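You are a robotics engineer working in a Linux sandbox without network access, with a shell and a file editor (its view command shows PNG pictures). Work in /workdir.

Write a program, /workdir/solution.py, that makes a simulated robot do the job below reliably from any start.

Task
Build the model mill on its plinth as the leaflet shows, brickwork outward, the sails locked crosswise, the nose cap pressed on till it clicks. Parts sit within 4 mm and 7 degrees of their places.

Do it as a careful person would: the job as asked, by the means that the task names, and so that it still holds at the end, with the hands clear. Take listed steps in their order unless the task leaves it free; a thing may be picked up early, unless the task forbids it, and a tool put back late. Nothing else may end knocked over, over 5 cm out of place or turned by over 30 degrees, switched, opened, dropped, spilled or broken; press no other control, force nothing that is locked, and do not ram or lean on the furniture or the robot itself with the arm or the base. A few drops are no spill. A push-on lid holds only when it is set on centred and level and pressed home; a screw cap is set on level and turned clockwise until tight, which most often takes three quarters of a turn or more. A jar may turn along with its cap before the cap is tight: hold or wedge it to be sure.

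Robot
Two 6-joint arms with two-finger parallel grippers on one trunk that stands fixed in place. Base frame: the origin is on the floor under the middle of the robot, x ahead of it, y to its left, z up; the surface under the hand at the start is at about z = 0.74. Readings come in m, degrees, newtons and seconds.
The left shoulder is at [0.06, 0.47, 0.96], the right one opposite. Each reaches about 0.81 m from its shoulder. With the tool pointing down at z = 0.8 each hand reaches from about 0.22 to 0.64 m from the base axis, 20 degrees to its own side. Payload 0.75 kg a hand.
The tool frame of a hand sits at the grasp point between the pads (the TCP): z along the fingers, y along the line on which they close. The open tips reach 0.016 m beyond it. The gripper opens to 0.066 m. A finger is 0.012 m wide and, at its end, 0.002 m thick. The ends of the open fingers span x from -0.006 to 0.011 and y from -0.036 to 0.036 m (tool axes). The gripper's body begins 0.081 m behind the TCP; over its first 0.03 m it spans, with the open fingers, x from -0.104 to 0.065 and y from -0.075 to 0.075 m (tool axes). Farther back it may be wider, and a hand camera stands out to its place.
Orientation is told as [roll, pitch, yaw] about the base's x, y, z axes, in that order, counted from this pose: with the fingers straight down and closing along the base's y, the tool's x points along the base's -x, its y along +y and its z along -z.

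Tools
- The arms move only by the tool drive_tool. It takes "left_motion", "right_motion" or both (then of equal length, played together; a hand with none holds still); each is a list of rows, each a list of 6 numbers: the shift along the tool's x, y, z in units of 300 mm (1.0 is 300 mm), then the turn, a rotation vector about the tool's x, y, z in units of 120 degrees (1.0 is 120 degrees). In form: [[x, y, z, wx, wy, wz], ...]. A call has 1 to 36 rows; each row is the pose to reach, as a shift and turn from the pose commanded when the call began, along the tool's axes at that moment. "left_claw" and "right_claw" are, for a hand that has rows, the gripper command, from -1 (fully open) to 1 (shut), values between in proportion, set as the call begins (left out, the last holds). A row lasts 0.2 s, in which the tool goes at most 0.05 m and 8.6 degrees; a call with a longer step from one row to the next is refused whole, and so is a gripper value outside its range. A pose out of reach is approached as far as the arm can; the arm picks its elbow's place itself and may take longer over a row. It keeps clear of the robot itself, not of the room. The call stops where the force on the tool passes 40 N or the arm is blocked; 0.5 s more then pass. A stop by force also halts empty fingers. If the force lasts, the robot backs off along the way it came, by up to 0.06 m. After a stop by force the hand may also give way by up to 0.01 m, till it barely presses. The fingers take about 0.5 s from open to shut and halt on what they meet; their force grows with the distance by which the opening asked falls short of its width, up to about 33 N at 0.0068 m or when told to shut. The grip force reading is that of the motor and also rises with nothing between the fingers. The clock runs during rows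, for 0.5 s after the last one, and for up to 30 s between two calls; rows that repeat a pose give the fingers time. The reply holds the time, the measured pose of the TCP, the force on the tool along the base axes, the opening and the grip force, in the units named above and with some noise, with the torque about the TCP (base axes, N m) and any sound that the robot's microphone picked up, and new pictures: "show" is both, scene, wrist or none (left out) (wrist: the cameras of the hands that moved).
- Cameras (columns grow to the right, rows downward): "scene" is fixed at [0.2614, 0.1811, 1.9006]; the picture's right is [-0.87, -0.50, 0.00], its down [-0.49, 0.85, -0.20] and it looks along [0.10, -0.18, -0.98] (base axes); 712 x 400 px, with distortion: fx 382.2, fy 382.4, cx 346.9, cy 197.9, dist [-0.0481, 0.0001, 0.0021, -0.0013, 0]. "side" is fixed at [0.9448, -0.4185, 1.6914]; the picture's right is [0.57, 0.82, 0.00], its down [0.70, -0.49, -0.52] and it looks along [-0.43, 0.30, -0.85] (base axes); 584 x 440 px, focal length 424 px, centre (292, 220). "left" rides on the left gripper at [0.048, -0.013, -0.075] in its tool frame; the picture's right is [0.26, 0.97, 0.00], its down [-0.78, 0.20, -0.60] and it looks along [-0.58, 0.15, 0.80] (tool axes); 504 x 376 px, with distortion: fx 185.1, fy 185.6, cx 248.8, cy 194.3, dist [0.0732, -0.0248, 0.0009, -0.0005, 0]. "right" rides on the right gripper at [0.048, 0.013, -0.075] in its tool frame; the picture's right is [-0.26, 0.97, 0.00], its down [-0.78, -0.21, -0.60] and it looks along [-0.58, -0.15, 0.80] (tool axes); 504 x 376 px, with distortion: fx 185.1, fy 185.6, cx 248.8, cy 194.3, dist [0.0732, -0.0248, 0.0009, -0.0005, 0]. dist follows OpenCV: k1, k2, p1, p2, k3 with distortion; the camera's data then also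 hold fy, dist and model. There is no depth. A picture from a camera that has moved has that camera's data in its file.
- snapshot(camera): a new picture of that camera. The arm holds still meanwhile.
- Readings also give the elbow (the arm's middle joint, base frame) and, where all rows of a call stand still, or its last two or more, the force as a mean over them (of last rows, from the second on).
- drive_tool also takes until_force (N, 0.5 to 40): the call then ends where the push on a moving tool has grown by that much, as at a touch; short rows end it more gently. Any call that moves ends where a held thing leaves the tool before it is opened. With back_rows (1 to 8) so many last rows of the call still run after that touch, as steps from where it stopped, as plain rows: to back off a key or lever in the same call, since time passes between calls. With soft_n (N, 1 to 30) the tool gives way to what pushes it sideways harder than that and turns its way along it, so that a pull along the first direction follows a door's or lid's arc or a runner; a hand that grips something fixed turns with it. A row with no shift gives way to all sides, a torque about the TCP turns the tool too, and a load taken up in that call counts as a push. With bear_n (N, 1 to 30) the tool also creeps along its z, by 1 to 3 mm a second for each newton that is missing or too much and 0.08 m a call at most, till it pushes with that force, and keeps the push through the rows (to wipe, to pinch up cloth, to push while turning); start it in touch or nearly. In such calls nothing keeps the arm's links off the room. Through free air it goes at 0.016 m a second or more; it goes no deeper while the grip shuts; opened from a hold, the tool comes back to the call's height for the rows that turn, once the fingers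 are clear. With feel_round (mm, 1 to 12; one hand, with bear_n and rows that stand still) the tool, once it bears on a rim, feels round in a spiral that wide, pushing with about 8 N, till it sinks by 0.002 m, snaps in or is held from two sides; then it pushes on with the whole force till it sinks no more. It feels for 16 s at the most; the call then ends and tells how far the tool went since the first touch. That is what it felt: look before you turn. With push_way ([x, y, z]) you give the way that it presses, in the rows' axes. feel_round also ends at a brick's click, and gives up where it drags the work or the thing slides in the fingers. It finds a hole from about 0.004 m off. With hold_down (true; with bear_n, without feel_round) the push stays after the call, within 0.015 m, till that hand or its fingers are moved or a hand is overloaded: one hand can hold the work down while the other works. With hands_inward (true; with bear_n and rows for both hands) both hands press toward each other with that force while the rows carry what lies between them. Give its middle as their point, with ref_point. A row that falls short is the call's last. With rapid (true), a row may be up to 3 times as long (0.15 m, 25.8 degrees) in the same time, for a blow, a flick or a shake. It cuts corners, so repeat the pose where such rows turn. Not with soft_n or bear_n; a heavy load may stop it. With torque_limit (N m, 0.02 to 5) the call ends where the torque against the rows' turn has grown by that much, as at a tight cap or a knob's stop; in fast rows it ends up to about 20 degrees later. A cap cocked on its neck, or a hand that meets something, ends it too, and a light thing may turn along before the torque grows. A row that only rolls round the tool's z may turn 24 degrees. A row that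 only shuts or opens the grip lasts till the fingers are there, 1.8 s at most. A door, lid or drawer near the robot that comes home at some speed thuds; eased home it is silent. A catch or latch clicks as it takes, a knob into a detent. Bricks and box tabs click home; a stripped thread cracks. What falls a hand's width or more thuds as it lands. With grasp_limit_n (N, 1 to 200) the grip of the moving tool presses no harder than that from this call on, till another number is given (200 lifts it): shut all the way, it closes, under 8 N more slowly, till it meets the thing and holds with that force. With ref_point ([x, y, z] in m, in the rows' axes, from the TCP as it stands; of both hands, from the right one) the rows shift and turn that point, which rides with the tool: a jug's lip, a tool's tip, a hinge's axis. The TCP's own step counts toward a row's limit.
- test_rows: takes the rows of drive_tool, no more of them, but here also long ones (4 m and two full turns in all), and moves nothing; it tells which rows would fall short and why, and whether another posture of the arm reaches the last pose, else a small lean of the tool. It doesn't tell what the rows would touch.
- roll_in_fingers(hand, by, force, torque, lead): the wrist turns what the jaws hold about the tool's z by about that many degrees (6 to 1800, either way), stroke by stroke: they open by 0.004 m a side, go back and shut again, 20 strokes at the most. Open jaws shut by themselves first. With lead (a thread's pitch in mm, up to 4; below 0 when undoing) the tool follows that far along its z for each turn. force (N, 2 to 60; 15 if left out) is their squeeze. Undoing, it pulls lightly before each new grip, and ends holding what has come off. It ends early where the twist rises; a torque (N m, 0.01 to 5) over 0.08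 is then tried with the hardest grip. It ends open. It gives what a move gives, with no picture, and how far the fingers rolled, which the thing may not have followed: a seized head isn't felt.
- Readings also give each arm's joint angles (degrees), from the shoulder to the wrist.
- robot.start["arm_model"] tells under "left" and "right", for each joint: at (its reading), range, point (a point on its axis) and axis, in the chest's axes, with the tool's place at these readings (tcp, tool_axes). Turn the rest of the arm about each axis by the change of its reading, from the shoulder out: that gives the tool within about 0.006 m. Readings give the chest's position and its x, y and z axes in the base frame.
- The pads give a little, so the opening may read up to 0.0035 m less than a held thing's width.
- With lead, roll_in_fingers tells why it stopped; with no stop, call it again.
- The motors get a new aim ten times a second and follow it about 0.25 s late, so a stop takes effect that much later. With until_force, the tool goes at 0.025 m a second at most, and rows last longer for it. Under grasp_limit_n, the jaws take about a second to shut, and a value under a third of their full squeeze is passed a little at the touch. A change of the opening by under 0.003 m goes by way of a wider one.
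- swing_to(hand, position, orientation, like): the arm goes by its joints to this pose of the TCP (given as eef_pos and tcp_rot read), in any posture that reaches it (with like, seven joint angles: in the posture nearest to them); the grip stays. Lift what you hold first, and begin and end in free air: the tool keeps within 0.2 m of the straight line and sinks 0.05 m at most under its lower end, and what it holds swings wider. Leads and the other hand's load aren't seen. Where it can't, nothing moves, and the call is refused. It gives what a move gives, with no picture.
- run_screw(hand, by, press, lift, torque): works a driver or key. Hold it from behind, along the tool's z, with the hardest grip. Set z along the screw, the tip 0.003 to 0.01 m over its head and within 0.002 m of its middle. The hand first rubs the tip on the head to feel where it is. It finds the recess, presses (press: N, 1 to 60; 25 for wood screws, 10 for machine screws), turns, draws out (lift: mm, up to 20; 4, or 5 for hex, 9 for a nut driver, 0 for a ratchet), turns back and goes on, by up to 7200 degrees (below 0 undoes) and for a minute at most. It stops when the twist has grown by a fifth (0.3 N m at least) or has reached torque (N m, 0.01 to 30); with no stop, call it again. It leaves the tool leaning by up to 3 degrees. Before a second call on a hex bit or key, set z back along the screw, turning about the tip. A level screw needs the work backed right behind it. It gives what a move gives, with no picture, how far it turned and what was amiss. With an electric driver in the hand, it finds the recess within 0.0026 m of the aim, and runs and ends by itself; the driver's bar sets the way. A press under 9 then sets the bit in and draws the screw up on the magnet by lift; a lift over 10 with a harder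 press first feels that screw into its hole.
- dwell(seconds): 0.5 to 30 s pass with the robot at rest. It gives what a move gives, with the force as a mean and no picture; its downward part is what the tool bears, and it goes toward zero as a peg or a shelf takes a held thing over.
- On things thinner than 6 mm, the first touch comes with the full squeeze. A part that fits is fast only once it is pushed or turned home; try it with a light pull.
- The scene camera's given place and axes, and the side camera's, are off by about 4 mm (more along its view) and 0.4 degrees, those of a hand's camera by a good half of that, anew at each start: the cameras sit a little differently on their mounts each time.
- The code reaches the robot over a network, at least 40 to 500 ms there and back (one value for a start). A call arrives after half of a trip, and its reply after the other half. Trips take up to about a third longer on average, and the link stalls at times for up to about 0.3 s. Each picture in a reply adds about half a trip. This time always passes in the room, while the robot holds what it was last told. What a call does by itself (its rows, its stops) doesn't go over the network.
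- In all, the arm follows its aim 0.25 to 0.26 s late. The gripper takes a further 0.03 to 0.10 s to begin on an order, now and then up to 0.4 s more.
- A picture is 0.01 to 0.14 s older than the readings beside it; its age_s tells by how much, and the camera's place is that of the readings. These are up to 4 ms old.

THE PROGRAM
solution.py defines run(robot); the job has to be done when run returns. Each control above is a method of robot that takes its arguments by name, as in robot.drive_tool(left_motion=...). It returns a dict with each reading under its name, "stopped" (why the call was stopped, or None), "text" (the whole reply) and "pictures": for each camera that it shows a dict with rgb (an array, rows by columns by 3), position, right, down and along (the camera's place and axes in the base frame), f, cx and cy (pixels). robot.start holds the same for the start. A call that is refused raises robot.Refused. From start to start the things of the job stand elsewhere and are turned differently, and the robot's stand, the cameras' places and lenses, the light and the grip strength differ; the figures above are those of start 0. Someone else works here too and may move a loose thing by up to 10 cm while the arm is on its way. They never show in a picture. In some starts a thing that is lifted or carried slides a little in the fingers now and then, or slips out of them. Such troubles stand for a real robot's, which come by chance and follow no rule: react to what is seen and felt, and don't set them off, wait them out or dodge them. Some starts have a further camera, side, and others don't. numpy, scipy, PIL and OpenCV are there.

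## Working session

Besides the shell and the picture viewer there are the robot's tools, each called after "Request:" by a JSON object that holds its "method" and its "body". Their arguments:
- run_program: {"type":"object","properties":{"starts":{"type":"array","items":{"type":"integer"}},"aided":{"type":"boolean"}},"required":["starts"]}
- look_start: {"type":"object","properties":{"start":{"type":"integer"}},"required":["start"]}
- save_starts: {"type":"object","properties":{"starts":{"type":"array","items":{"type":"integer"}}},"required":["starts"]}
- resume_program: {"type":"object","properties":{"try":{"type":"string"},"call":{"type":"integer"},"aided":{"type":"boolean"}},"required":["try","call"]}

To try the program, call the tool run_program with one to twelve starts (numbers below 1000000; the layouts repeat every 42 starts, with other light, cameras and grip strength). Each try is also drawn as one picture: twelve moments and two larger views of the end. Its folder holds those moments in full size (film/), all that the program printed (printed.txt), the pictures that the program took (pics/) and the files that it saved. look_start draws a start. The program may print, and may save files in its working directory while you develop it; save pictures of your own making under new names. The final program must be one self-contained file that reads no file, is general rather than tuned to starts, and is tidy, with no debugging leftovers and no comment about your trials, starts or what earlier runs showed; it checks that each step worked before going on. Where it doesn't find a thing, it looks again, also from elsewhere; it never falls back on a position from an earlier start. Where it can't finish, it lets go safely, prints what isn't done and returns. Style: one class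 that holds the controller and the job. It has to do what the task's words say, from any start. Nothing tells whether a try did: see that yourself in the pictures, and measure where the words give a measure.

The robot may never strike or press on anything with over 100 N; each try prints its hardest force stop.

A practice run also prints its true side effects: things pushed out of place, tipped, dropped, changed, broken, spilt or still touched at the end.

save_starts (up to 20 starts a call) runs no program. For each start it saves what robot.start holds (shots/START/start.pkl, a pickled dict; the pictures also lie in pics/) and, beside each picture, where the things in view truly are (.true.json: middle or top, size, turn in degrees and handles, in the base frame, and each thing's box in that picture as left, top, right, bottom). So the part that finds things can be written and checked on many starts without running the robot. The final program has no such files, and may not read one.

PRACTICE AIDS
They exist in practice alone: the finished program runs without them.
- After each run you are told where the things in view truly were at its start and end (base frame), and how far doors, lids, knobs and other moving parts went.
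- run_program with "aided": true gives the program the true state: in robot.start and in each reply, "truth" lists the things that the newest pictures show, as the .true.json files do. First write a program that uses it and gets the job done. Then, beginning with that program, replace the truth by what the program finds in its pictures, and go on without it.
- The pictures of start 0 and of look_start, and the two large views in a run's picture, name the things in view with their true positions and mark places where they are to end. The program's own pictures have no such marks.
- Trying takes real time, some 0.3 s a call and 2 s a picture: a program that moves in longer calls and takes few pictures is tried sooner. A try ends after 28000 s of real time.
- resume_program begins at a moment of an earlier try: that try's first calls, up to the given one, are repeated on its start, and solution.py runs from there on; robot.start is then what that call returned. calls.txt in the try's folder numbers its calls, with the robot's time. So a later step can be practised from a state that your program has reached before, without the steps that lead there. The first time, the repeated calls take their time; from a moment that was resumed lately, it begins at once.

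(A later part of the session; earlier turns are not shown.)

Request:
{"method": "run_program", "body": {"starts": [148,154,156,157,166,167,152,155,204,289,331,140]}}

```text
start 148: the program ran to its end; ended at 1866 s after 1150 calls; force stops 0; side effects: none; picture: runs/028_start148/film.png
truly, at the start (base frame, m): door wall middle [0.42, 0.265, 0.782], turned -30.0 degrees; window wall middle [0.42, 0.165, 0.782], turned -30.0 degrees; window wall middle [0.42, 0.215, 0.782], turned -30.0 degrees; window wall middle [0.42, 0.315, 0.782], turned -30.0 degrees; doorstep block middle [0.497, 0.398, 0.763], turned 11.0 degrees; gallery deck middle [0.701, 0.31, 0.767], turned -86.0 degrees; gallery railing middle [0.43, -0.255, 0.768], turned 0.0 degrees; gallery railing middle [0.43, -0.3, 0.768], turned 0.0 degrees; gallery railing middle [0.43, -0.345, 0.768], turned 0.0 degrees; gallery railing middle [0.43, -0.39, 0.768], turned 0.0 degrees; wide storey middle [0.525, 0.258, 0.778], turned 82.0 degrees; medium storey middle [0.371, -0.076, 0.778], turned 82.0 degrees; narrow storey middle [0.567, 0.128, 0.778], turned 165.0 degrees; mill head middle [0.559, -0.15, 0.767], turned -90.0 degrees; mill roof middle [0.66, 0.06, 0.771], turned 0.0 degrees; mill fantail middle [0.66, -0.045, 0.775], turned -90.0 degrees
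truly, at the end (base frame, m): door wall middle [0.496, -0.005, 0.786], turned -90.0 degrees; window wall middle [0.575, -0.005, 0.786], turned 90.0 degrees; window wall middle [0.535, 0.034, 0.786], turned 180.0 degrees; window wall middle [0.535, -0.044, 0.786], turned 0.0 degrees; doorstep block middle [0.477, -0.005, 0.768], turned -90.0 degrees; gallery deck middle [0.537, -0.005, 0.826], turned 180.0 degrees; gallery railing middle [0.478, -0.004, 0.833], turned -90.0 degrees; gallery railing middle [0.537, -0.064, 0.833], turned 180.0 degrees; gallery railing middle [0.537, 0.054, 0.833], turned 0.0 degrees; gallery railing middle [0.595, -0.005, 0.833], turned -90.0 degrees; wide storey middle [0.536, -0.005, 0.852], turned 0.0 degrees; medium storey middle [0.536, -0.005, 0.889], turned -180.0 degrees; narrow storey middle [0.536, -0.005, 0.926], turned 90.0 degrees; mill head middle [0.529, -0.005, 0.952], turned -90.0 degrees; mill roof middle [0.535, -0.005, 0.976], turned 90.0 degrees; mill fantail middle [0.589, -0.006, 0.973], turned 0.0 degrees
The mill is built.

start 154: the program ran to its end; ended at 2148 s after 1247 calls; force stops 0; side effects: none; picture: runs/028_start154/film.png
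truly, at the start (base frame, m): door wall middle [0.42, 0.265, 0.782], turned -30.0 degrees; window wall middle [0.42, 0.165, 0.782], turned -30.0 degrees; window wall middle [0.42, 0.215, 0.782], turned -30.0 degrees; window wall middle [0.42, 0.315, 0.782], turned -30.0 degrees; doorstep block middle [0.459, 0.451, 0.752], turned 21.0 degrees; gallery deck middle [0.561, 0.323, 0.768], turned 155.0 degrees; gallery railing middle [0.43, -0.255, 0.768], turned 0.0 degrees; gallery railing middle [0.43, -0.3, 0.768], turned 0.0 degrees; gallery railing middle [0.43, -0.345, 0.768], turned 0.0 degrees; gallery railing middle [0.43, -0.39, 0.768], turned 0.0 degrees; wide storey middle [0.516, 0.169, 0.778], turned -69.0 degrees; medium storey middle [0.372, 0.101, 0.778], turned -103.0 degrees; narrow storey middle [0.72, 0.257, 0.767], turned 12.0 degrees; mill head middle [0.559, -0.15, 0.767], turned -90.0 degrees; mill roof middle [0.66, 0.06, 0.771], turned 0.0 degrees; mill fantail middle [0.66, -0.045, 0.775], turned -90.0 degrees
truly, at the end (base frame, m): door wall middle [0.496, -0.005, 0.786], turned -90.0 degrees; window wall middle [0.535, 0.034, 0.786], turned 180.0 degrees; window wall middle [0.574, -0.005, 0.786], turned 90.0 degrees; window wall middle [0.535, -0.044, 0.786], turned 0.0 degrees; doorstep block middle [0.477, -0.005, 0.768], turned -90.0 degrees; gallery deck middle [0.536, -0.004, 0.826], turned -180.0 degrees; gallery railing middle [0.477, -0.005, 0.833], turned -90.0 degrees; gallery railing middle [0.536, -0.063, 0.833], turned -180.0 degrees; gallery railing middle [0.535, 0.054, 0.833], turned 0.0 degrees; gallery railing middle [0.594, -0.004, 0.833], turned -90.0 degrees; wide storey middle [0.536, -0.004, 0.852], turned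 -180.0 degrees; medium storey middle [0.536, -0.004, 0.889], turned 0.0 degrees; narrow storey middle [0.536, -0.004, 0.926], turned 0.0 degrees; mill head middle [0.53, -0.004, 0.952], turned -90.0 degrees; mill roof middle [0.536, -0.004, 0.976], turned -91.0 degrees; mill fantail middle [0.59, -0.004, 0.972], turned -1.0 degrees
The mill is built.

start 156: the program ran to its end; ended at 2184 s after 1236 calls; force stops 1, the hardest at 40 N; side effects: none; picture: runs/028_start156/film.png
truly, at the start (base frame, m): door wall middle [0.42, 0.265, 0.782], turned -30.0 degrees; window wall middle [0.42, 0.165, 0.782], turned -30.0 degrees; window wall middle [0.42, 0.215, 0.782], turned -30.0 degrees; window wall middle [0.42, 0.315, 0.782], turned -30.0 degrees; doorstep block middle [0.495, 0.271, 0.763], turned 150.0 degrees; gallery deck middle [0.627, 0.336, 0.768], turned 44.0 degrees; gallery railing middle [0.43, -0.255, 0.768], turned 0.0 degrees; gallery railing middle [0.43, -0.3, 0.768], turned 0.0 degrees; gallery railing middle [0.43, -0.345, 0.768], turned 0.0 degrees; gallery railing middle [0.43, -0.39, 0.768], turned 0.0 degrees; wide storey middle [0.64, 0.16, 0.778], turned -90.0 degrees; medium storey middle [0.518, -0.46, 0.767], turned -13.0 degrees; narrow storey middle [0.554, 0.132, 0.778], turned 119.0 degrees; mill head middle [0.559, -0.15, 0.767], turned -90.0 degrees; mill roof middle [0.66, 0.06, 0.771], turned 0.0 degrees; mill fantail middle [0.66, -0.045, 0.775], turned -90.0 degrees
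truly, at the end (base frame, m): door wall middle [0.496, -0.005, 0.786], turned -90.0 degrees; window wall middle [0.535, -0.044, 0.786], turned 0.0 degrees; window wall middle [0.535, 0.034, 0.786], turned -180.0 degrees; window wall middle [0.575, -0.005, 0.787], turned 90.0 degrees; doorstep block middle [0.478, -0.005, 0.768], turned -90.0 degrees; gallery deck middle [0.537, -0.005, 0.826], turned 0.0 degrees; gallery railing middle [0.596, -0.005, 0.833], turned 90.0 degrees; gallery railing middle [0.478, -0.005, 0.833], turned -90.0 degrees; gallery railing middle [0.537, -0.064, 0.833], turned -180.0 degrees; gallery railing middle [0.537, 0.054, 0.833], turned 0.0 degrees; wide storey middle [0.537, -0.005, 0.852], turned -179.0 degrees; medium storey middle [0.537, -0.005, 0.889], turned -179.0 degrees; narrow storey middle [0.537, -0.006, 0.926], turned -179.0 degrees; mill head middle [0.53, -0.006, 0.952], turned -90.0 degrees; mill roof middle [0.537, -0.006, 0.976], turned -89.0 degrees; mill fantail middle [0.59, -0.005, 0.973], turned 0.0 degrees
The mill is built.

start 157: the program ran to its end; ended at 1585 s after 950 calls; force stops 0; side effects: none; picture: runs/028_start157/film.png
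truly, at the start (base frame, m): door wall middle [0.37, 0.265, 0.782], turned -30.0 degrees; window wall middle [0.37, 0.165, 0.782], turned -30.0 degrees; window wall middle [0.37, 0.215, 0.782], turned -30.0 degrees; window wall middle [0.37, 0.315, 0.782], turned -30.0 degrees; doorstep block middle [0.276, 0.163, 0.751], turned 129.0 degrees; gallery deck middle [0.592, 0.355, 0.768], turned -133.0 degrees; gallery railing middle [0.38, -0.255, 0.768], turned 0.0 degrees; gallery railing middle [0.38, -0.3, 0.768], turned 0.0 degrees; gallery railing middle [0.38, -0.345, 0.768], turned 0.0 degrees; gallery railing middle [0.38, -0.39, 0.768], turned 0.0 degrees; wide storey middle [0.613, 0.19, 0.778], turned 166.0 degrees; medium storey middle [0.329, -0.176, 0.778], turned 93.0 degrees; narrow storey middle [0.488, 0.131, 0.778], turned -116.0 degrees; mill head middle [0.509, -0.15, 0.767], turned -90.0 degrees; mill roof middle [0.61, 0.06, 0.771], turned 0.0 degrees; mill fantail middle [0.61, -0.045, 0.775], turned -90.0 degrees
truly, at the end (base frame, m): door wall middle [0.446, -0.005, 0.786], turned -90.0 degrees; window wall middle [0.485, -0.044, 0.786], turned 0.0 degrees; doorstep block middle [0.427, -0.005, 0.768], turned -90.0 degrees; gallery deck middle [0.487, -0.005, 0.826], turned -180.0 degrees; gallery railing middle [0.546, -0.004, 0.833], turned 90.0 degrees; gallery railing middle [0.487, 0.054, 0.833], turned -180.0 degrees; gallery railing middle [0.428, -0.005, 0.833], turned -90.0 degrees; gallery railing middle [0.487, -0.064, 0.833], turned -180.0 degrees; wide storey middle [0.487, -0.004, 0.853], turned -180.0 degrees; medium storey middle [0.488, -0.004, 0.889], turned 0.0 degrees; narrow storey middle [0.488, -0.004,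 0.926], turned -90.0 degrees; mill head middle [0.481, -0.004, 0.952], turned -90.0 degrees; mill roof middle [0.488, -0.004, 0.976], turned 90.0 degrees; mill fantail middle [0.542, -0.004, 0.973], turned -180.0 degrees; thrust bead middle [0.453, -0.005, 0.957], turned -90.0 degrees; brown sail stock middle [0.436, -0.005, 0.957], turned -90.0 degrees
The mill is built.

start 166: the program ran to its end; ended at 2466 s after 1347 calls; force stops 0; side effects: none; picture: runs/028_start166/film.png
truly, at the start (base frame, m): door wall middle [0.42, 0.265, 0.782], turned -30.0 degrees; window wall middle [0.42, 0.165, 0.782], turned -30.0 degrees; window wall middle [0.42, 0.215, 0.782], turned -30.0 degrees; window wall middle [0.42, 0.315, 0.782], turned -30.0 degrees; doorstep block middle [0.333, 0.355, 0.751], turned -67.0 degrees; gallery deck middle [0.562, 0.34, 0.768], turned 124.0 degrees; gallery railing middle [0.43, -0.255, 0.768], turned 0.0 degrees; gallery railing middle [0.43, -0.3, 0.768], turned 0.0 degrees; gallery railing middle [0.43, -0.345, 0.768], turned 0.0 degrees; gallery railing middle [0.43, -0.39, 0.768], turned 0.0 degrees; wide storey middle [0.627, 0.122, 0.778], turned 152.0 degrees; medium storey middle [0.657, -0.357, 0.778], turned 159.0 degrees; narrow storey middle [0.54, 0.16, 0.778], turned -90.0 degrees; mill head middle [0.559, -0.15, 0.767], turned -90.0 degrees; mill roof middle [0.728, -0.271, 0.759], turned -109.0 degrees; mill fantail middle [0.66, -0.045, 0.775], turned -90.0 degrees
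truly, at the end (base frame, m): window wall middle [0.542, -0.044, 0.791], turned 1.0 degrees; doorstep block middle [0.485, -0.006, 0.769], turned -89.0 degrees; gallery deck middle [0.539, -0.005, 0.83], turned 90.0 degrees; gallery railing middle [0.48, -0.006, 0.834], turned -90.0 degrees; gallery railing middle [0.597, -0.005, 0.84], turned -90.0 degrees; gallery railing middle [0.539, -0.064, 0.837], turned -180.0 degrees; gallery railing middle [0.538, 0.054, 0.837], turned 1.0 degrees; wide storey middle [0.538, -0.006, 0.857], turned -180.0 degrees; medium storey middle [0.535, -0.006, 0.893], turned -179.0 degrees; narrow storey middle [0.533, -0.006, 0.93], turned 1.0 degrees; mill head middle [0.525, -0.007, 0.955], turned -89.0 degrees; mill roof middle [0.53, -0.007, 0.98], turned -90.0 degrees; mill fantail middle [0.584, -0.006, 0.979], turned 1.0 degrees; thrust bead middle [0.497, -0.007, 0.959], turned 90.0 degrees; brown sail stock middle [0.48, -0.007, 0.958], turned 85.0 degrees; pale sail stock middle [0.468, -0.007, 0.958], turned 93.0 degrees
The mill is built.

start 167: the program ran to its end; ended at 1776 s after 1054 calls; force stops 0; side effects: none; picture: runs/028_start167/film.png
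truly, at the start (base frame, m): door wall middle [0.37, 0.365, 0.782], turned -30.0 degrees; window wall middle [0.37, 0.265, 0.782], turned -30.0 degrees; window wall middle [0.37, 0.315, 0.782], turned -30.0 degrees; window wall middle [0.37, 0.415, 0.782], turned -30.0 degrees; doorstep block middle [0.495, 0.32, 0.763], turned -64.0 degrees; gallery deck middle [0.555, 0.484, 0.768], turned -34.0 degrees; gallery railing middle [0.38, -0.155, 0.768], turned 0.0 degrees; gallery railing middle [0.38, -0.2, 0.768], turned 0.0 degrees; gallery railing middle [0.38, -0.245, 0.768], turned 0.0 degrees; gallery railing middle [0.38, -0.29, 0.768], turned 0.0 degrees; wide storey middle [0.589, 0.337, 0.778], turned 54.0 degrees; medium storey middle [0.595, -0.299, 0.778], turned 84.0 degrees; narrow storey middle [0.515, 0.232, 0.778], turned 15.0 degrees; mill head middle [0.509, -0.05, 0.767], turned -90.0 degrees; mill roof middle [0.618, 0.209, 0.771], turned -156.0 degrees; mill fantail middle [0.61, 0.055, 0.775], turned -90.0 degrees
truly, at the end (base frame, m): door wall middle [0.446, 0.094, 0.786], turned -90.0 degrees; window wall middle [0.525, 0.094, 0.786], turned 90.0 degrees; window wall middle [0.485, 0.055, 0.786], turned 0.0 degrees; window wall middle [0.485, 0.134, 0.786], turned -180.0 degrees; doorstep block middle [0.428, 0.094, 0.768], turned -90.0 degrees; gallery deck middle [0.486, 0.094, 0.826], turned 90.0 degrees; gallery railing middle [0.545, 0.095, 0.833], turned -90.0 degrees; gallery railing middle [0.486, 0.035, 0.833], turned 180.0 degrees; gallery railing middle [0.427, 0.095, 0.833], turned -90.0 degrees; gallery railing middle [0.486, 0.153, 0.833], turned 0.0 degrees; wide storey middle [0.486, 0.095, 0.852], turned 0.0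 degrees; medium storey middle [0.487, 0.094, 0.889], turned 90.0 degrees; narrow storey middle [0.487, 0.094, 0.926], turned 180.0 degrees; mill head middle [0.48, 0.094, 0.952], turned -90.0 degrees; mill roof middle [0.486, 0.094, 0.976], turned -91.0 degrees; mill fantail middle [0.541, 0.093, 0.972], turned -180.0 degrees
The mill is built.

start 152: the program ran to its end; ended at 1644 s after 888 calls; force stops 0; side effects: none; picture: runs/028_start152/film.png
truly, at the start (base frame, m): door wall middle [0.42, 0.265, 0.782], turned -30.0 degrees; window wall middle [0.42, 0.165, 0.782], turned -30.0 degrees; window wall middle [0.42, 0.215, 0.782], turned -30.0 degrees; window wall middle [0.42, 0.315, 0.782], turned -30.0 degrees; doorstep block middle [0.363, 0.443, 0.752], turned 51.0 degrees; gallery deck middle [0.645, 0.314, 0.768], turned 98.0 degrees; gallery railing middle [0.43, -0.255, 0.768], turned 0.0 degrees; gallery railing middle [0.43, -0.3, 0.768], turned 0.0 degrees; gallery railing middle [0.43, -0.345, 0.768], turned 0.0 degrees; gallery railing middle [0.43, -0.39, 0.768], turned 0.0 degrees; wide storey middle [0.616, 0.159, 0.778], turned 89.0 degrees; medium storey middle [0.485, -0.211, 0.778], turned 175.0 degrees; narrow storey middle [0.405, -0.065, 0.778], turned 81.0 degrees; mill head middle [0.559, -0.15, 0.767], turned -90.0 degrees; mill roof middle [0.66, 0.06, 0.771], turned 0.0 degrees; mill fantail middle [0.66, -0.045, 0.775], turned -90.0 degrees
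truly, at the end (base frame, m): door wall middle [0.516, -0.005, 0.777], turned -90.0 degrees; window wall middle [0.534, 0.034, 0.786], turned 180.0 degrees; window wall middle [0.573, -0.005, 0.786], turned 90.0 degrees; window wall middle [0.535, -0.045, 0.787], turned 0.0 degrees; doorstep block middle [0.477, -0.005, 0.768], turned -90.0 degrees; gallery deck middle [0.505, -0.005, 0.826], turned 176.0 degrees; gallery railing middle [0.43, -0.255, 0.768], turned 0.0 degrees; gallery railing middle [0.43, -0.3, 0.768], turned 0.0 degrees; gallery railing middle [0.43, -0.345, 0.768], turned 0.0 degrees; gallery railing middle [0.539, 0.329, 0.767], turned -104.0 degrees; wide storey middle [0.616, 0.159, 0.778], turned 89.0 degrees; medium storey middle [0.485, -0.211, 0.778], turned 175.0 degrees; narrow storey middle [0.405, -0.065, 0.778], turned 81.0 degrees; mill head middle [0.558, -0.15, 0.767], turned -90.0 degrees; mill roof middle [0.66, 0.06, 0.771], turned 0.0 degrees; mill fantail middle [0.396, -0.189, 0.753], turned 91.0 degrees
Not done: back railing, left railing, right railing, front railing, wide storey, medium storey, narrow storey, head, fantail, roof, ring, dark sail, light sail, nose cap.

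start 155: the program ran to its end; ended at 1831 s after 1102 calls; force stops 0; side effects: none; picture: runs/028_start155/film.png
truly, at the start (base frame, m): door wall middle [0.42, 0.265, 0.782], turned -30.0 degrees; window wall middle [0.42, 0.165, 0.782], turned -30.0 degrees; window wall middle [0.42, 0.215, 0.782], turned -30.0 degrees; window wall middle [0.42, 0.315, 0.782], turned -30.0 degrees; doorstep block middle [0.433, 0.111, 0.763], turned -6.0 degrees; gallery deck middle [0.636, 0.359, 0.768], turned -137.0 degrees; gallery railing middle [0.43, -0.255, 0.768], turned 0.0 degrees; gallery railing middle [0.43, -0.3, 0.768], turned 0.0 degrees; gallery railing middle [0.43, -0.345, 0.768], turned 0.0 degrees; gallery railing middle [0.43, -0.39, 0.768], turned 0.0 degrees; wide storey middle [0.64, 0.16, 0.778], turned -90.0 degrees; medium storey middle [0.385, -0.126, 0.778], turned 103.0 degrees; narrow storey middle [0.37, 0.032, 0.778], turned 6.0 degrees; mill head middle [0.559, -0.15, 0.767], turned -90.0 degrees; mill roof middle [0.66, 0.06, 0.771], turned 0.0 degrees; mill fantail middle [0.66, -0.045, 0.775], turned -90.0 degrees
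truly, at the end (base frame, m): door wall middle [0.496, -0.005, 0.786], turned -90.0 degrees; window wall middle [0.535, -0.044, 0.786], turned 0.0 degrees; window wall middle [0.535, 0.034, 0.786], turned 180.0 degrees; window wall middle [0.575, -0.005, 0.787], turned 90.0 degrees; doorstep block middle [0.477, -0.005, 0.768], turned -90.0 degrees; gallery deck middle [0.537, -0.005, 0.826], turned 180.0 degrees; gallery railing middle [0.596, -0.005, 0.833], turned 90.0 degrees; gallery railing middle [0.478, -0.004, 0.833], turned -90.0 degrees; gallery railing middle [0.536, -0.064, 0.833], turned 180.0 degrees; gallery railing middle [0.536, 0.054, 0.833], turned 0.0 degrees; wide storey middle [0.537, -0.005, 0.852], turned -90.0 degrees; medium storey middle [0.537, -0.005, 0.889], turned -90.0 degrees; narrow storey middle [0.537, -0.005, 0.926], turned -1.0 degrees; mill head middle [0.53, -0.005, 0.952], turned -91.0 degrees; mill roof middle [0.536, -0.005, 0.976], turned -91.0 degrees; mill fantail middle [0.591, -0.006, 0.973], turned 179.0 degrees
The mill is built.

start 204: the program ran to its end; ended at 1857 s after 1116 calls; force stops 0; side effects: none; picture: runs/028_start204/film.png
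truly, at the start (base frame, m): door wall middle [0.37, 0.315, 0.782], turned -30.0 degrees; window wall middle [0.37, 0.215, 0.782], turned -30.0 degrees; window wall middle [0.37, 0.265, 0.782], turned -30.0 degrees; window wall middle [0.37, 0.365, 0.782], turned -30.0 degrees; doorstep block middle [0.288, 0.443, 0.754], turned -60.0 degrees; gallery deck middle [0.452, 0.503, 0.763], turned 109.0 degrees; gallery railing middle [0.38, -0.205, 0.768], turned 0.0 degrees; gallery railing middle [0.38, -0.25, 0.768], turned 0.0 degrees; gallery railing middle [0.38, -0.295, 0.768], turned 0.0 degrees; gallery railing middle [0.38, -0.34, 0.768], turned 0.0 degrees; wide storey middle [0.59, 0.21, 0.778], turned -90.0 degrees; medium storey middle [0.36, -0.077, 0.778], turned -141.0 degrees; narrow storey middle [0.489, 0.17, 0.778], turned 69.0 degrees; mill head middle [0.509, -0.1, 0.767], turned -90.0 degrees; mill roof middle [0.613, 0.06, 0.77], turned 67.0 degrees; mill fantail middle [0.61, 0.005, 0.775], turned -90.0 degrees
truly, at the end (base frame, m): door wall middle [0.446, 0.045, 0.786], turned -90.0 degrees; window wall middle [0.486, 0.006, 0.786], turned 0.0 degrees; window wall middle [0.485, 0.084, 0.786], turned -180.0 degrees; window wall middle [0.524, 0.045, 0.786], turned 90.0 degrees; doorstep block middle [0.427, 0.045, 0.768], turned -90.0 degrees; gallery deck middle [0.485, 0.045, 0.826], turned 0.0 degrees; gallery railing middle [0.486, 0.104, 0.833], turned 0.0 degrees; gallery railing middle [0.426, 0.045, 0.833], turned -90.0 degrees; gallery railing middle [0.485, -0.014, 0.833], turned 180.0 degrees; gallery railing middle [0.544, 0.045, 0.833], turned -90.0 degrees; wide storey middle [0.486, 0.045, 0.852], turned -90.0 degrees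; medium storey middle [0.485, 0.045, 0.889], turned -90.0 degrees; narrow storey middle [0.486, 0.045, 0.926], turned 180.0 degrees; mill head middle [0.479, 0.046, 0.952], turned -90.0 degrees; mill roof middle [0.485, 0.046, 0.976], turned 90.0 degrees; mill fantail middle [0.539, 0.046, 0.972], turned 0.0 degrees
The mill is built.

start 289: the program ran to its end; ended at 1784 s after 1030 calls; force stops 0; side effects: none; picture: runs/028_start289/film.png
truly, at the start (base frame, m): door wall middle [0.42, 0.265, 0.782], turned -30.0 degrees; window wall middle [0.42, 0.165, 0.782], turned -30.0 degrees; window wall middle [0.42, 0.215, 0.782], turned -30.0 degrees; window wall middle [0.42, 0.315, 0.782], turned -30.0 degrees; doorstep block middle [0.373, 0.451, 0.752], turned 22.0 degrees; gallery deck middle [0.596, 0.341, 0.768], turned 66.0 degrees; gallery railing middle [0.43, -0.255, 0.768], turned 0.0 degrees; gallery railing middle [0.43, -0.3, 0.768], turned 0.0 degrees; gallery railing middle [0.43, -0.345, 0.768], turned 0.0 degrees; gallery railing middle [0.43, -0.39, 0.768], turned 0.0 degrees; wide storey middle [0.585, 0.145, 0.778], turned -139.0 degrees; medium storey middle [0.417, -0.089, 0.778], turned -11.0 degrees; narrow storey middle [0.495, 0.179, 0.778], turned -16.0 degrees; mill head middle [0.559, -0.15, 0.767], turned -90.0 degrees; mill roof middle [0.653, 0.015, 0.771], turned -83.0 degrees; mill fantail middle [0.66, -0.045, 0.775], turned -90.0 degrees
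truly, at the end (base frame, m): window wall middle [0.535, 0.034, 0.786], turned 180.0 degrees; window wall middle [0.535, -0.044, 0.786], turned 0.0 degrees; doorstep block middle [0.477, -0.005, 0.768], turned -90.0 degrees; gallery deck middle [0.536, -0.005, 0.826], turned 0.0 degrees; gallery railing middle [0.476, -0.005, 0.833], turned -90.0 degrees; gallery railing middle [0.536, -0.064, 0.833], turned 180.0 degrees; gallery railing middle [0.536, 0.054, 0.833], turned 0.0 degrees; gallery railing middle [0.595, -0.005, 0.833], turned -90.0 degrees; wide storey middle [0.535, -0.005, 0.852], turned -90.0 degrees; medium storey middle [0.535, -0.005, 0.889], turned 0.0 degrees; narrow storey middle [0.535, -0.005, 0.926], turned 90.0 degrees; mill head middle [0.528, -0.005, 0.952], turned -90.0 degrees; mill roof middle [0.661, -0.014, 0.77], turned -90.0 degrees; mill fantail middle [0.515, 0.101, 0.753], turned -105.0 degrees; thrust bead middle [0.433, -0.024, 0.757], turned 104.0 degrees; brown sail stock middle [0.729, -0.27, 0.751], turned 175.0 degrees
Not done: fantail, roof, ring, dark sail, light sail, nose cap.

start 331: the program ran to its end; ended at 2328 s after 1181 calls; force stops 0; side effects: none; picture: runs/028_start331/film.png
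truly, at the start (base frame, m): door wall middle [0.42, 0.265, 0.782], turned -30.0 degrees; window wall middle [0.42, 0.165, 0.782], turned -30.0 degrees; window wall middle [0.42, 0.215, 0.782], turned -30.0 degrees; window wall middle [0.42, 0.315, 0.782], turned -30.0 degrees; doorstep block middle [0.373, 0.451, 0.752], turned 22.0 degrees; gallery deck middle [0.596, 0.341, 0.768], turned 66.0 degrees; gallery railing middle [0.43, -0.255, 0.768], turned 0.0 degrees; gallery railing middle [0.43, -0.3, 0.768], turned 0.0 degrees; gallery railing middle [0.43, -0.345, 0.768], turned 0.0 degrees; gallery railing middle [0.43, -0.39, 0.768], turned 0.0 degrees; wide storey middle [0.585, 0.145, 0.778], turned -139.0 degrees; medium storey middle [0.417, -0.089, 0.778], turned -11.0 degrees; narrow storey middle [0.495, 0.179, 0.778], turned -16.0 degrees; mill head middle [0.559, -0.15, 0.767], turned -90.0 degrees; mill roof middle [0.653, 0.015, 0.771], turned -83.0 degrees; mill fantail middle [0.66, -0.045, 0.775], turned -90.0 degrees
truly, at the end (base frame, m): door wall middle [0.496, -0.005, 0.786], turned -90.0 degrees; window wall middle [0.535, -0.044, 0.786], turned 0.0 degrees; window wall middle [0.535, 0.034, 0.786], turned -180.0 degrees; window wall middle [0.575, -0.005, 0.787], turned 90.0 degrees; doorstep block middle [0.477, -0.005, 0.768], turned -90.0 degrees; gallery deck middle [0.537, -0.005, 0.826], turned -180.0 degrees; gallery railing middle [0.478, -0.005, 0.833], turned -90.0 degrees; gallery railing middle [0.538, -0.064, 0.833], turned 180.0 degrees; gallery railing middle [0.537, 0.054, 0.833], turned 1.0 degrees; gallery railing middle [0.596, -0.005, 0.833], turned -90.0 degrees; wide storey middle [0.537, -0.005, 0.852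], turned -90.0 degrees; medium storey middle [0.537, -0.005, 0.889], turned 0.0 degrees; narrow storey middle [0.537, -0.005, 0.926], turned 90.0 degrees; mill head middle [0.53, -0.005, 0.952], turned -90.0 degrees; mill roof middle [0.536, -0.005, 0.976], turned -90.0 degrees; mill fantail middle [0.591, -0.005, 0.973], turned 180.0 degrees
The mill is built.

start 140: the program ran to its end; ended at 1960 s after 1177 calls; force stops 0; side effects: none; picture: runs/028_start140/film.png
truly, at the start (base frame, m): door wall middle [0.42, 0.365, 0.782], turned -30.0 degrees; window wall middle [0.42, 0.265, 0.782], turned -30.0 degrees; window wall middle [0.42, 0.315, 0.782], turned -30.0 degrees; window wall middle [0.42, 0.415, 0.782], turned -30.0 degrees; doorstep block middle [0.463, 0.469, 0.763], turned 37.0 degrees; gallery deck middle [0.689, 0.41, 0.768], turned 3.0 degrees; gallery railing middle [0.43, -0.155, 0.768], turned 0.0 degrees; gallery railing middle [0.43, -0.2, 0.768], turned 0.0 degrees; gallery railing middle [0.43, -0.245, 0.768], turned 0.0 degrees; gallery railing middle [0.43, -0.29, 0.768], turned 0.0 degrees; wide storey middle [0.585, 0.286, 0.778], turned -48.0 degrees; medium storey middle [0.394, -0.101, 0.778], turned 87.0 degrees; narrow storey middle [0.529, 0.406, 0.778], turned -33.0 degrees; mill head middle [0.559, -0.05, 0.767], turned -90.0 degrees; mill roof middle [0.66, 0.16, 0.771], turned 0.0 degrees; mill fantail middle [0.66, 0.055, 0.775], turned -90.0 degrees
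truly, at the end (base frame, m): window wall middle [0.533, 0.057, 0.786], turned 1.0 degrees; doorstep block middle [0.475, 0.095, 0.768], turned -89.0 degrees; gallery deck middle [0.533, 0.096, 0.826], turned 0.0 degrees; gallery railing middle [0.474, 0.095, 0.833], turned 90.0 degrees; gallery railing middle [0.592, 0.096, 0.833], turned -90.0 degrees; gallery railing middle [0.533, 0.037, 0.833], turned 0.0 degrees; gallery railing middle [0.533, 0.154, 0.833], turned 0.0 degrees; wide storey middle [0.533, 0.095, 0.852], turned 1.0 degrees; medium storey middle [0.533, 0.095, 0.889], turned -179.0 degrees; narrow storey middle [0.533, 0.095, 0.926], turned 91.0 degrees; mill head middle [0.527, 0.094, 0.952], turned -89.0 degrees; mill roof middle [0.533, 0.095, 0.976], turned 91.0 degrees; mill fantail middle [0.588, 0.096, 0.972], turned -179.0 degrees; thrust bead middle [0.499, 0.094, 0.957], turned -90.0 degrees; brown sail stock middle [0.482, 0.093, 0.957], turned 90.0 degrees; pale sail stock middle [0.469, 0.093, 0.957], turned -91.0 degrees
The mill is built.
```

```bash
cd /workdir; for s in 148 154 156 157 166 167 152 155 204 289 331 140; do echo "== $s"; grep -E "TROUBLE|END|SURVEY" runs/028_start$s/log.txt | cut -c1-170 | head -16; done
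```

```text
== 148
[69 t108 c46] SURVEY medistor:0.70
[256 t472 c115] TROUBLE the right arm has no free way add/fit/fit/make_room/go_home/travel
[286 t524 c119] TROUBLE the door wall does not sit in its place add/fit/fit
[1150 t1866 c220] END 20 nose cap 270
== 154
[86 t194 c94] SURVEY doorwall:0.70 widestor:0.64
[238 t498 c149] TROUBLE the left arm does not reach that far add/fit/fit/pass_gate/line_up/settle/glide/follow
[1247 t2148 c265] END 20 nose cap 301
== 156
[85 t208 c127] SURVEY deck:0.69 widestor:0.64 medistor:0.65 narrstor:0.68
[433 t814 c187] TROUBLE the right railing is not where the hand is add/fetch/change_grasp/change_grasp/take/take/close_on
[447 t850 c188] TROUBLE the right railing is not where the hand is add/fetch/change_grasp/change_grasp/take/take/close_on
[461 t886 c190] TROUBLE the right railing is not where the hand is add/fetch/change_grasp/change_grasp/take/take/close_on
[477 t925 c192] TROUBLE the right railing is not where the hand is add/fetch/change_grasp/change_grasp/take/take/close_on
[487 t947 c192] TROUBLE stopped in row 4 (right hand): the force on the tool passed its limit at 40 N (the readings are from after the stop); the commanded pose is now th
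[1009 t1832 c259] TROUBLE the ring does not go home add/fit/fit/press_home
[1236 t2184 c297] END 20 nose cap 300
== 157
[71 t110 c39] SURVEY 
[898 t1496 c152] TROUBLE the nose cap does not sit in its place add/fit/fit
[950 t1585 c158] END 20 nose cap 260
== 166
[90 t208 c126] SURVEY righwall:0.69 doorwall:0.46 leftwall:0.58
[282 t559 c172] TROUBLE the right window wall does not go in add/fit/fit/pass_gate
[620 t1204 c217] TROUBLE the deck left the left hand add/fit/fit/travel/take_route/follow/send/check_move
[1347 t2466 c323] END 20 nose cap 282
== 167
[70 t110 c46] SURVEY 
[1054 t1776 c191] END 20 nose cap 259
== 152
[85 t184 c92] SURVEY door:0.69 widestor:0.49
[519 t912 c158] TROUBLE the front railing is not where the hand is add/fetch/change_grasp/change_grasp/take/take/close_on
[533 t944 c160] TROUBLE the front railing is not where the hand is add/fetch/change_grasp/change_grasp/take/take/close_on
[611 t1100 c170] TROUBLE the front railing is not where the hand is add/fetch/change_grasp/change_grasp/take/take/close_on
[623 t1127 c172] TROUBLE the front railing is not where the hand is add/fetch/change_grasp/change_grasp/take/take/close_on
[639 t1162 c174] TROUBLE the front railing is not where the hand is add/fetch/change_grasp/change_grasp/take/take/close_on
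[676 t1232 c177] TROUBLE the back railing does not go home add/fit/fit/press_home
[688 t1270 c179] TROUBLE the front railing is not where the hand is add/fetch/change_grasp/change_grasp/take/take/close_on
[722 t1345 c183] TROUBLE the front railing is not where the hand is add/fetch/change_grasp/change_grasp/take/take/close_on
[855 t1566 c193] TROUBLE the back railing does not go in add/fit/fit/pass_gate
[875 t1612 c195] TROUBLE the front railing is not where the hand is add/fetch/change_grasp/change_grasp/take/take/close_on
[888 t1644 c197] END 6 deck 264
== 155
[70 t116 c35] SURVEY 
[1102 t1831 c183] END 20 nose cap 273
== 204
[69 t110 c45] SURVEY 
[1116 t1857 c207] END 20 nose cap 274
== 289
[75 t151 c75] SURVEY door:0.52 widestor:0.64
[97 t205 c90] TROUBLE the fantail left the right hand add/look_ahead/park/change_grasp/change_grasp/travel/take_route/follow/send/check_move
[118 t266 c115] TROUBLE no grasp was found for the roof add/look_ahead/pick_up
[122 t276 c118] TROUBLE no grasp was found for the roof add/look_ahead/pick_up
[127 t289 c121] TROUBLE no grasp was found for the roof add/look_ahead/pick_up
[231 t468 c145] TROUBLE the right arm has no free way add/fetch/change_grasp/change_grasp/take/take/close_on/travel
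[299 t573 c151] TROUBLE the left arm does not reach that far add/fit/fit/pass_gate/line_up/settle/glide/follow
[791 t1340 c199] TROUBLE the narrow storey left the left hand add/fit/fit/travel/take_route/follow/send/check_move
[910 t1538 c215] TROUBLE the fingers missed the fantail add/fetch/pick_up/take/take/close_on
[931 t1572 c218] TROUBLE the fingers missed the fantail add/fetch/pick_up/take/take/close_on
[938 t1586 c222] TROUBLE no grasp was found for the fantail add/fetch/pick_up
[961 t1634 c226] TROUBLE the fingers missed the fantail add/fetch/pick_up/take/take/close_on
[968 t1648 c230] TROUBLE no grasp was found for the fantail add/fetch/pick_up
[989 t1682 c235] TROUBLE the fingers missed the fantail add/fetch/pick_up/take/take/close_on
[996 t1700 c239] TROUBLE no grasp was found for the fantail add/fetch/pick_up
[1000 t1715 c242] TROUBLE no grasp was found for the fantail add/fetch/pick_up
== 331
[71 t135 c74] SURVEY leftwall:0.52 lighsail:0.66
[1083 t2127 c242] TROUBLE the light sail does not go home add/fit/fit/press_home
[1181 t2328 c264] END 20 nose cap 276
== 140
[70 t111 c41] SURVEY narrstor:0.70
[515 t863 c116] TROUBLE the right railing does not sit in its place add/fit/fit
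[809 t1364 c152] TROUBLE the fingers missed the fantail add/fetch/pick_up/take/take/close_on
[1057 t1742 c186] TROUBLE the light sail does not sit in its place add/fit/fit
[1177 t1960 c209] END 20 nose cap 266
```

```bash
cd /workdir; cat dev/lg.sh; bash dev/lg.sh 028_152 470 730 'zzzz' | cut -c1-165
```

```text
# lg.sh run from to [regex-to-drop]
d=/workdir/runs/${1/_/_start}; awk -v a=${2:-0} -v b=${3:-99999} '{if(match($0,/^\[[0-9]+/))n=substr($0,2,RLENGTH-1)+0; if(n>=a&&n<=b)print}' $d/log.txt | grep -Ev "${4:-NOTHING}" | sed -E 's/^\[([0-9]+) t[0-9]+ c[0-9]+\] +/\1 /; s/ mat:\.[5-9][0-9]//; s/-0\.0/0/g; s/\.0\b//g; s/([ [-])0\./\1./g' | cut -c1-170
470 look l fronrail:.67
470 take left front railing cost 12.3 w 4 slant 0 at [-25.7 0 17] dir [.9 0 -.5]
473 look l fronrail:.51
475 look l fronrail:.51
477 look l fronrail:.57
485 look l fronrail:.63
485 took gap 3.4 3.1 [2.1 -.2 -.2 .2 -.2 -.5]
485 change pass [-109 -111.6 153.2] up [.2 .2 1]
488 look l fronrail:.55
491 look r fronrail:.61
491 take right front railing cost 12.3 w 4 slant 0 at [0 0 17] dir [-1 0 0]
496 look r fronrail:.65
498 look r fronrail:.64
501 look r fronrail:.66
507 look r fronrail:.49
507 took gap 3 3 [-.5 .3 -.5 .1 -.1 0]
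507 change pass [-109 -111.6 153.2] up [.2 .2 1]
511 look r fronrail:.78
515 look l fronrail:.57
515 take left front railing cost 12.3 w 4 slant 0 at [-25.7 0 17] dir [.9 0 -.5]
519 look l fronrail:.39
519 took gap 3 17 
519 TROUBLE the front railing is not where the hand is add/fetch/change_grasp/change_grasp/take/take/close_on
521 STEP back railing
521 change pass [-109 -111.6 153.2] up [.2 .2 1]
525 look r plin:.48 fronrail:.68
529 look l fronrail:.59
529 take left front railing cost 12.3 w 4 slant 0 at [-25.7 0 17] dir [.9 0 -.5]
533 look l fronrail:.41
533 took gap 3 17 
533 TROUBLE the front railing is not where the hand is add/fetch/change_grasp/change_grasp/take/take/close_on
535 STEP back railing
535 change pass [-113.7 30.6 154.1] up [.2 -.5 .8]
539 look r fronrail:.77
542 look l fronrail:.67
542 take left front railing cost 12.3 w 4 slant 0 at [-25.7 0 17] dir [.9 0 -.5]
545 look l plin:.13 fronrail:.63
547 look l fronrail:.60
549 look l fronrail:.56
554 look l fronrail:.63
554 took gap 3.2 3.2 [-.5 -.1 -.1 .3 .6 -1]
554 change pass [-109.3 24.5 164.3] up [-.7 -.3 -.6]
559 look l fronrail:.66
563 look r fronrail:.62
563 take right front railing cost 12.3 w 4 slant 0 at [12.9 0 17] dir [-.3 0 1]
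567 look r fronrail:.68
570 look r fronrail:.67
573 look r fronrail:.62
578 look r fronrail:.64
578 took gap 3.1 3.1 [1.2 .1 -.7 .3 .9 .1]
578 change pass [-104.8 -114.3 161.9] up [-.2 1 -.3]
582 look r fronrail:.55
586 look l fronrail:.72
586 take left front railing cost 12.3 w 4 slant 0 at [-25.7 0 17] dir [.9 0 -.5]
590 look l fronrail:.71
592 look l fronrail:.66
594 look l fronrail:.59
599 look l fronrail:.66
599 took gap 3.3 3.3 [-1.4 -3.7 -1.1 6.2 -4.3 4.6]
599 change pass [-110 -107 153.7] up [-.4 .1 .9]
603 look l fronrail:.69
607 look r fronrail:.57
607 take right front railing cost 12.3 w 4 slant 0 at [12.9 0 17] dir [-.7 0 -.7]
611 look r fronrail:.26
611 took gap 3.3 16.5 
611 TROUBLE the front railing is not where the hand is add/fetch/change_grasp/change_grasp/take/take/close_on
613 STEP back railing
613 change pass [-108.1 -115.9 163.3] up [-.7 -.5 -.5]
617 look l fronrail:.59
620 look r fronrail:.50
620 take right front railing cost 12.3 w 4 slant 0 at [12.9 0 17] dir [.3 0 1]
623 look r fronrail:.50
623 took gap 3.3 17 
623 TROUBLE the front railing is not where the hand is add/fetch/change_grasp/change_grasp/take/take/close_on
625 STEP back railing
625 change pass [-109.3 27.4 153.5] up [.4 0 .9]
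629 look l fronrail:.58
633 look r fronrail:.55
633 take right front railing cost 12.3 w 4 slant 0 at [0 0 17] dir [-1 0 -.3]
636 look r fronrail:.55
639 look r fronrail:.55
639 took gap 3.3 17.2 
639 TROUBLE the front railing is not where the hand is add/fetch/change_grasp/change_grasp/take/take/close_on
641 STEP back railing
641 fit back railing left [-25.7 69.8 38.2 -76.2 59.3 105.9]
646 look r deck:.88 fronrail:.60
647 look l deck:.69 fronrail:.34
649 look l deck:.76 fronrail:.39
650 look r deck:.87 fronrail:.60
650 lined [.2 .5 13.2 -.1 .1 0]
652 look r deck:.88 fronrail:.65
652 saw [.3 -.3 4.8 -.2 .4 -.5] v1 [2.1 .2 5.2] base [-.4 1.1 .1 .2 0 .6]
654 look r deck:.87 fronrail:.65
654 saw [0 -3.7 9 -1.4 .8 .1] v0 [-.2 -2.2 8.9] base [-1.2 -.2 -.1 .2 .2 -.1]
660 look r deck:.87 fronrail:.65
660 saw [-.1 -2.4 8.3 -.9 .2 0] v0.2 [-.5 -.7 8.2] base [-1.4 .1 -.1 0 .4 -.2]
666 look r deck:.86 fronrail:.66
666 saw [-.9 -2.3 8.5 -2.6 .6 .4] v0.4 [-1 -1.5 7.3] base [-.6 .3 .6 .1 1.8 -.3]
670 look r deck:.88 fronrail:.66
670 saw [-.9 -2.6 8.3 -1.7 .3 -.1] v0.6 [-.7 -1.1 8] base [-1.3 .3 0 -.1 .7 -.1]
675 look r deck:.86 fronrail:.66
675 saw [0 -2.8 8.5 -1.5 .7 .6] v0.8 [-.4 -.9 8] base [-1.5 .2 -.1 0 .4 -.6]
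676 TROUBLE the back railing does not go home add/fit/fit/press_home
677 STEP back railing
677 change pass [-107.7 -45.3 164] up [.8 -.2 -.6]
682 look l fronrail:.78
684 look r fronrail:.23
684 take right front railing cost 12.3 w 4 slant 0 at [0 0 17] dir [.7 0 .7]
688 look r fronrail:.34
688 took gap 3.3 16.6 
688 TROUBLE the front railing is not where the hand is add/fetch/change_grasp/change_grasp/take/take/close_on
690 STEP back railing
690 change pass [-104.1 -38.7 96.4] up [-.1 -.9 .5]
695 look l fronrail:.57
698 look r fronrail:.56
698 take right front railing cost 12.3 w 4 slant 0 at [0 0 17] dir [.7 0 -.7]
702 look r fronrail:.58
704 look r fronrail:.51
706 look r fronrail:.42
711 look r fronrail:.62
711 took gap 3.4 3 [.5 -2.7 -3 -4.3 5 -2.8]
711 change pass [-111.8 -108.3 153.5] up [.4 0 .9]
715 look r fronrail:.72
718 look l fronrail:.29
718 take left front railing cost 12.3 w 4 slant 0 at [38.6 0 17] dir [-.9 0 -.5]
722 look l fronrail:.54
722 took gap 3.4 16.6 
722 TROUBLE the front railing is not where the hand is add/fetch/change_grasp/change_grasp/take/take/close_on
724 STEP back railing
724 change pass [-107.3 -39.3 153.6] up [-.2 -.3 .9]
728 look r fronrail:.61
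```

```bash
cd /workdir; bash dev/lg.sh 028_152 130 470 'look|lined' | cut -c1-150; bash dev/lg.sh 028_152 130 470 | grep -E "door ?wall" | cut -c1-120 | tail -22
```

```text
133 take right back window wall cost 15.3 w 49 slant 0 at [-28 0 24.7] dir [1 0 0]
149 took gap 48.8 48.8 [0 .3 -.1 -.2 0 -.1]
149 change pass [-115.6 -37 142.2] up [.1 .3 .9]
156 take left back window wall cost 15.3 w 6 slant 0 at [21 0 41] dir [-.9 0 -.5]
169 took gap 4.7 4.7 [.2 .3 .9 -.1 1.7 -.8]
169 fit back window wall left [-28.3 68 40.7 -63.7 57.2 95]
183 saw [-1.2 -1.4 46.9 -.3 .1 .2] v0 [-1.5 -1.1 46.9] base [-.1 0 0 0 0 -.1]
191 saw [.4 1.3 45 -.5 0 0] v0.8 [.7 1.4 45.1] base [.2 .4 0 0 0 0]
193 saw [-1.9 -1.8 46.6 -.6 .5 .1] v0.3 [-1.2 -1.7 46.5] base [.3 .4 0 0 0 0]
200 saw [0 .9 42.8 0 .6 -.2] v1 [.2 1.1 42.4] base [.4 .4 -.1 0 -.1 -.1]
209 saw [-.2 -.2 6.3 .4 -.1 -.3] v1 [0 -.5 6.6] base [.4 .3 -.1 0 -.1 0]
211 saw [-.4 -.4 4.3 .2 0 -.4] v0 [-.9 -.9 4.3] base [.5 .1 -.2 0 0 -.1]
215 saw [-.3 .2 .8 .3 .1 -.2] v0.2 [-.7 -.3 .9] base [.5 .1 -.2 0 -.1 -.2]
220 left [-.3 0 .8 -.1 .1 -.1] base [.4 .1 0 0 0 -.2]
220 DONE back window wall [-.3 0 .8 -.1 .1 -.1]
220 STEP right window wall
220 take left left window wall cost 7.7 w 6 slant 0 at [-21 0 41] dir [.7 0 -.7]
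234 drawn 0 [ .67 08 16.32]
236 took gap 5 5 [1.3 -.2 -.5 -.1 .2 -.2]
236 fit right window wall left [-59.6 68.9 32 44.7 61.1 107.1]
255 saw [1.8 -.9 45.9 .6 -3.6 0] v0 [-.7 -1.1 44.3] base [0 .1 0 .1 .1 -.1]
265 saw [-.7 .2 39.5 0 -.5 -.3] v0.8 [-1.3 0 39.2] base [-.4 0 -.1 .3 .1 -.3]
271 saw [0 -.1 8.5 -.3 -.1 -.1] v1 [-.1 .3 8.8] base [-.7 -.1 0 .3 .1 -.2]
273 saw [-.1 .1 1.7 -.1 0 -.1] v0.4 [0 .8 1.9] base [-.5 .1 0 .3 .1 -.2]
275 saw [.3 -.6 1.5 -.3 -.1 0] v0 [.5 .2 1.6] base [-.5 .3 -.1 .3 .1 -.2]
280 left [.3 0 .6 0 0 -.1] base [-.5 0 0 .1 .1 -.2]
280 DONE right window wall [.3 0 .6 0 0 -.1]
280 STEP door wall
280 take left door wall cost 6.2 w 6 slant 0 at [-21 0 20] dir [.3 0 -1]
292 drawn 0 [-.12 -.51 13.86]
294 took gap 4.7 4.7 [-.8 .1 -.2 -.3 0 -.3]
294 fit door wall left [-42.8 65.1 32.5 -11.3 72.9 53.1]
308 saw [-.2 -1.1 43.3 .1 .2 -.2] v0 [-.1 -1.2 43.4] base [.2 -.2 -.1 0 -.1 -.1]
316 saw [.4 -.1 9 .1 .1 .1] v1 [.5 .2 9] base [0 -.4 -.3 0 .1 .1]
318 saw [.5 -.5 3.7 0 .1 .1] v0.4 [.6 .1 3.9] base [.3 -.8 -.4 -.1 .2 0]
320 saw [.5 -.3 1.8 -.1 .2 -.1] v0 [.7 .7 2.2] base [.7 -.8 -.4 -.1 .2 .1]
325 left [.3 -.3 .8 -.1 -.3 .1] base [.5 -.6 0 .2 .1 .4]
325 DONE door wall [.3 -.3 .8 -.1 -.3 .1]
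325 STEP left window wall
325 take left right window wall cost 2.7 w 6 slant 0 at [-21 0 41] dir [-.5 0 -.9]
335 drawn 0 [ .78 -.68 13.99]
337 took gap 5 5 [-.2 0 .2 -.1 .8 -.4]
337 fit left window wall left [-48.7 60.8 41.9 26.8 59.4 123.9]
354 saw [.3 -.4 38.4 -.2 0 .1] v0 [0 -.5 39.1] base [-.1 .1 .1 -.1 -.3 -.1]
363 saw [.6 -.5 9.3 .5 -.1 0] v1 [.9 -1.3 9.3] base [-.7 .7 .2 0 -.2 .2]
365 saw [-.3 .8 6.1 .5 -.2 .2] v0.4 [-.4 -.1 6.8] base [-.4 .4 .1 -.1 -.2 .2]
367 saw [-.2 .6 .5 .4 .3 0] v0 [-.6 -.2 .3] base [-.3 .4 0 0 -.1 .2]
372 left [.1 -.2 .8 -.2 0 0] base [-.2 .2 .2 -.1 -.2 .2]
372 DONE left window wall [.1 -.2 .8 -.2 0 0]
372 STEP doorstep
377 inspect doorstep .81 [-.2 0 -.1 .1 .9 -.2] at [-161.8 448.4 .9] up [0 0 1] az 141
377 take left doorstep cost 1.2 w 32 slant 0 at [5 0 7] dir [.5 0 -.9]
387 took gap 31 31 [.4 -.2 -.5 .1 .1 .5]
387 fit doorstep left [-56.8 59.8 50.2 30.6 57 112.6]
399 saw [-.1 .3 3.9 -.2 .4 .1] v1 [-1 1.1 4] base [-.7 .7 .1 .1 .1 -.3]
401 saw [.9 -.7 1.2 -.2 .5 .3] v0 [.2 -.2 1.3] base [-.3 .6 .1 .2 .1 0]
406 left [-.2 -.1 .3 .2 -.3 .5] base [-.2 .4 -.1 0 0 -.1]
406 DONE doorstep [-.2 -.1 .3 .2 -.3 .5]
406 STEP deck
410 inspect deck .80 [.5 -.1 -.8 0 -.1 0] at [120.4 319.3 16.5] up [0 0 1] az 8
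410 take left deck cost .6 w 24 slant 0 at [0 0 7.5] dir [0 -.7 -.7]
423 took gap 23.2 23.2 [1.1 -.3 -.3 0 -.1 -.1]
423 fit deck left [-55.7 59.5 45.5 45.4 55.9 -73]
439 saw [-.2 .4 3.2 .4 0 .2] v0 [-.1 .6 2.9] base [.1 -.4 -.1 -.5 .2 -.2]
441 saw [.7 -1 3.2 .5 -.1 .4] v0 [1 -.8 2.7] base [.2 -.7 -.3 -.8 .1 -.3]
445 saw [1.3 -1.4 2.3 .6 -.2 .5] v0.2 [1.7 -1.1 1.7] base [.3 -.7 -.5 -.9 .2 -.5]
450 left [1.3 -.3 1.8 1.1 -.4 1] base [.4 -.8 -.8 -.9 .2 -.6]
450 DONE deck [1.3 -.3 1.8 1.1 -.4 1]
450 STEP back railing
450 take right front railing cost 12.3 w 4 slant 0 at [12.9 0 17] dir [-.3 0 -1]
460 drawn 0 [ .88 06 15.38]
462 took gap 3.1 3.1 [-.5 .7 .2 -5.6 .5 -1.5]
462 change pass [-112.2 -109 153.4] up [-.3 -.2 .9]
470 take left front railing cost 12.3 w 4 slant 0 at [-25.7 0 17] dir [.9 0 -.5]
280 STEP door wall
280 take left door wall cost 6.2 w 6 slant 0 at [-21 0 20] dir [.3 0 -1]
284 look l doorwall:.77
286 look l doorwall:.77
288 look l doorwall:.79
294 look l doorwall:.85
294 fit door wall left [-42.8 65.1 32.5 -11.3 72.9 53.1]
298 look r backwall:.50 plin:.80 doorwall:.72
299 look l leftwall:.34 plin:.75 doorwall:.81
304 look l plin:.81 doorwall:.83
305 look r plin:.79 doorwall:.69
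308 look r plin:.80 doorwall:.66
310 look l plin:.76 doorwall:.86
311 look r plin:.82 doorwall:.73
316 look r plin:.80 doorwall:.84
318 look r plin:.78 doorwall:.86
320 look r plin:.76 doorwall:.86
324 look l plin:.72 doorwall:.78
325 look r plin:.74 doorwall:.85
325 DONE door wall [.3 -.3 .8 -.1 -.3 .1]
```

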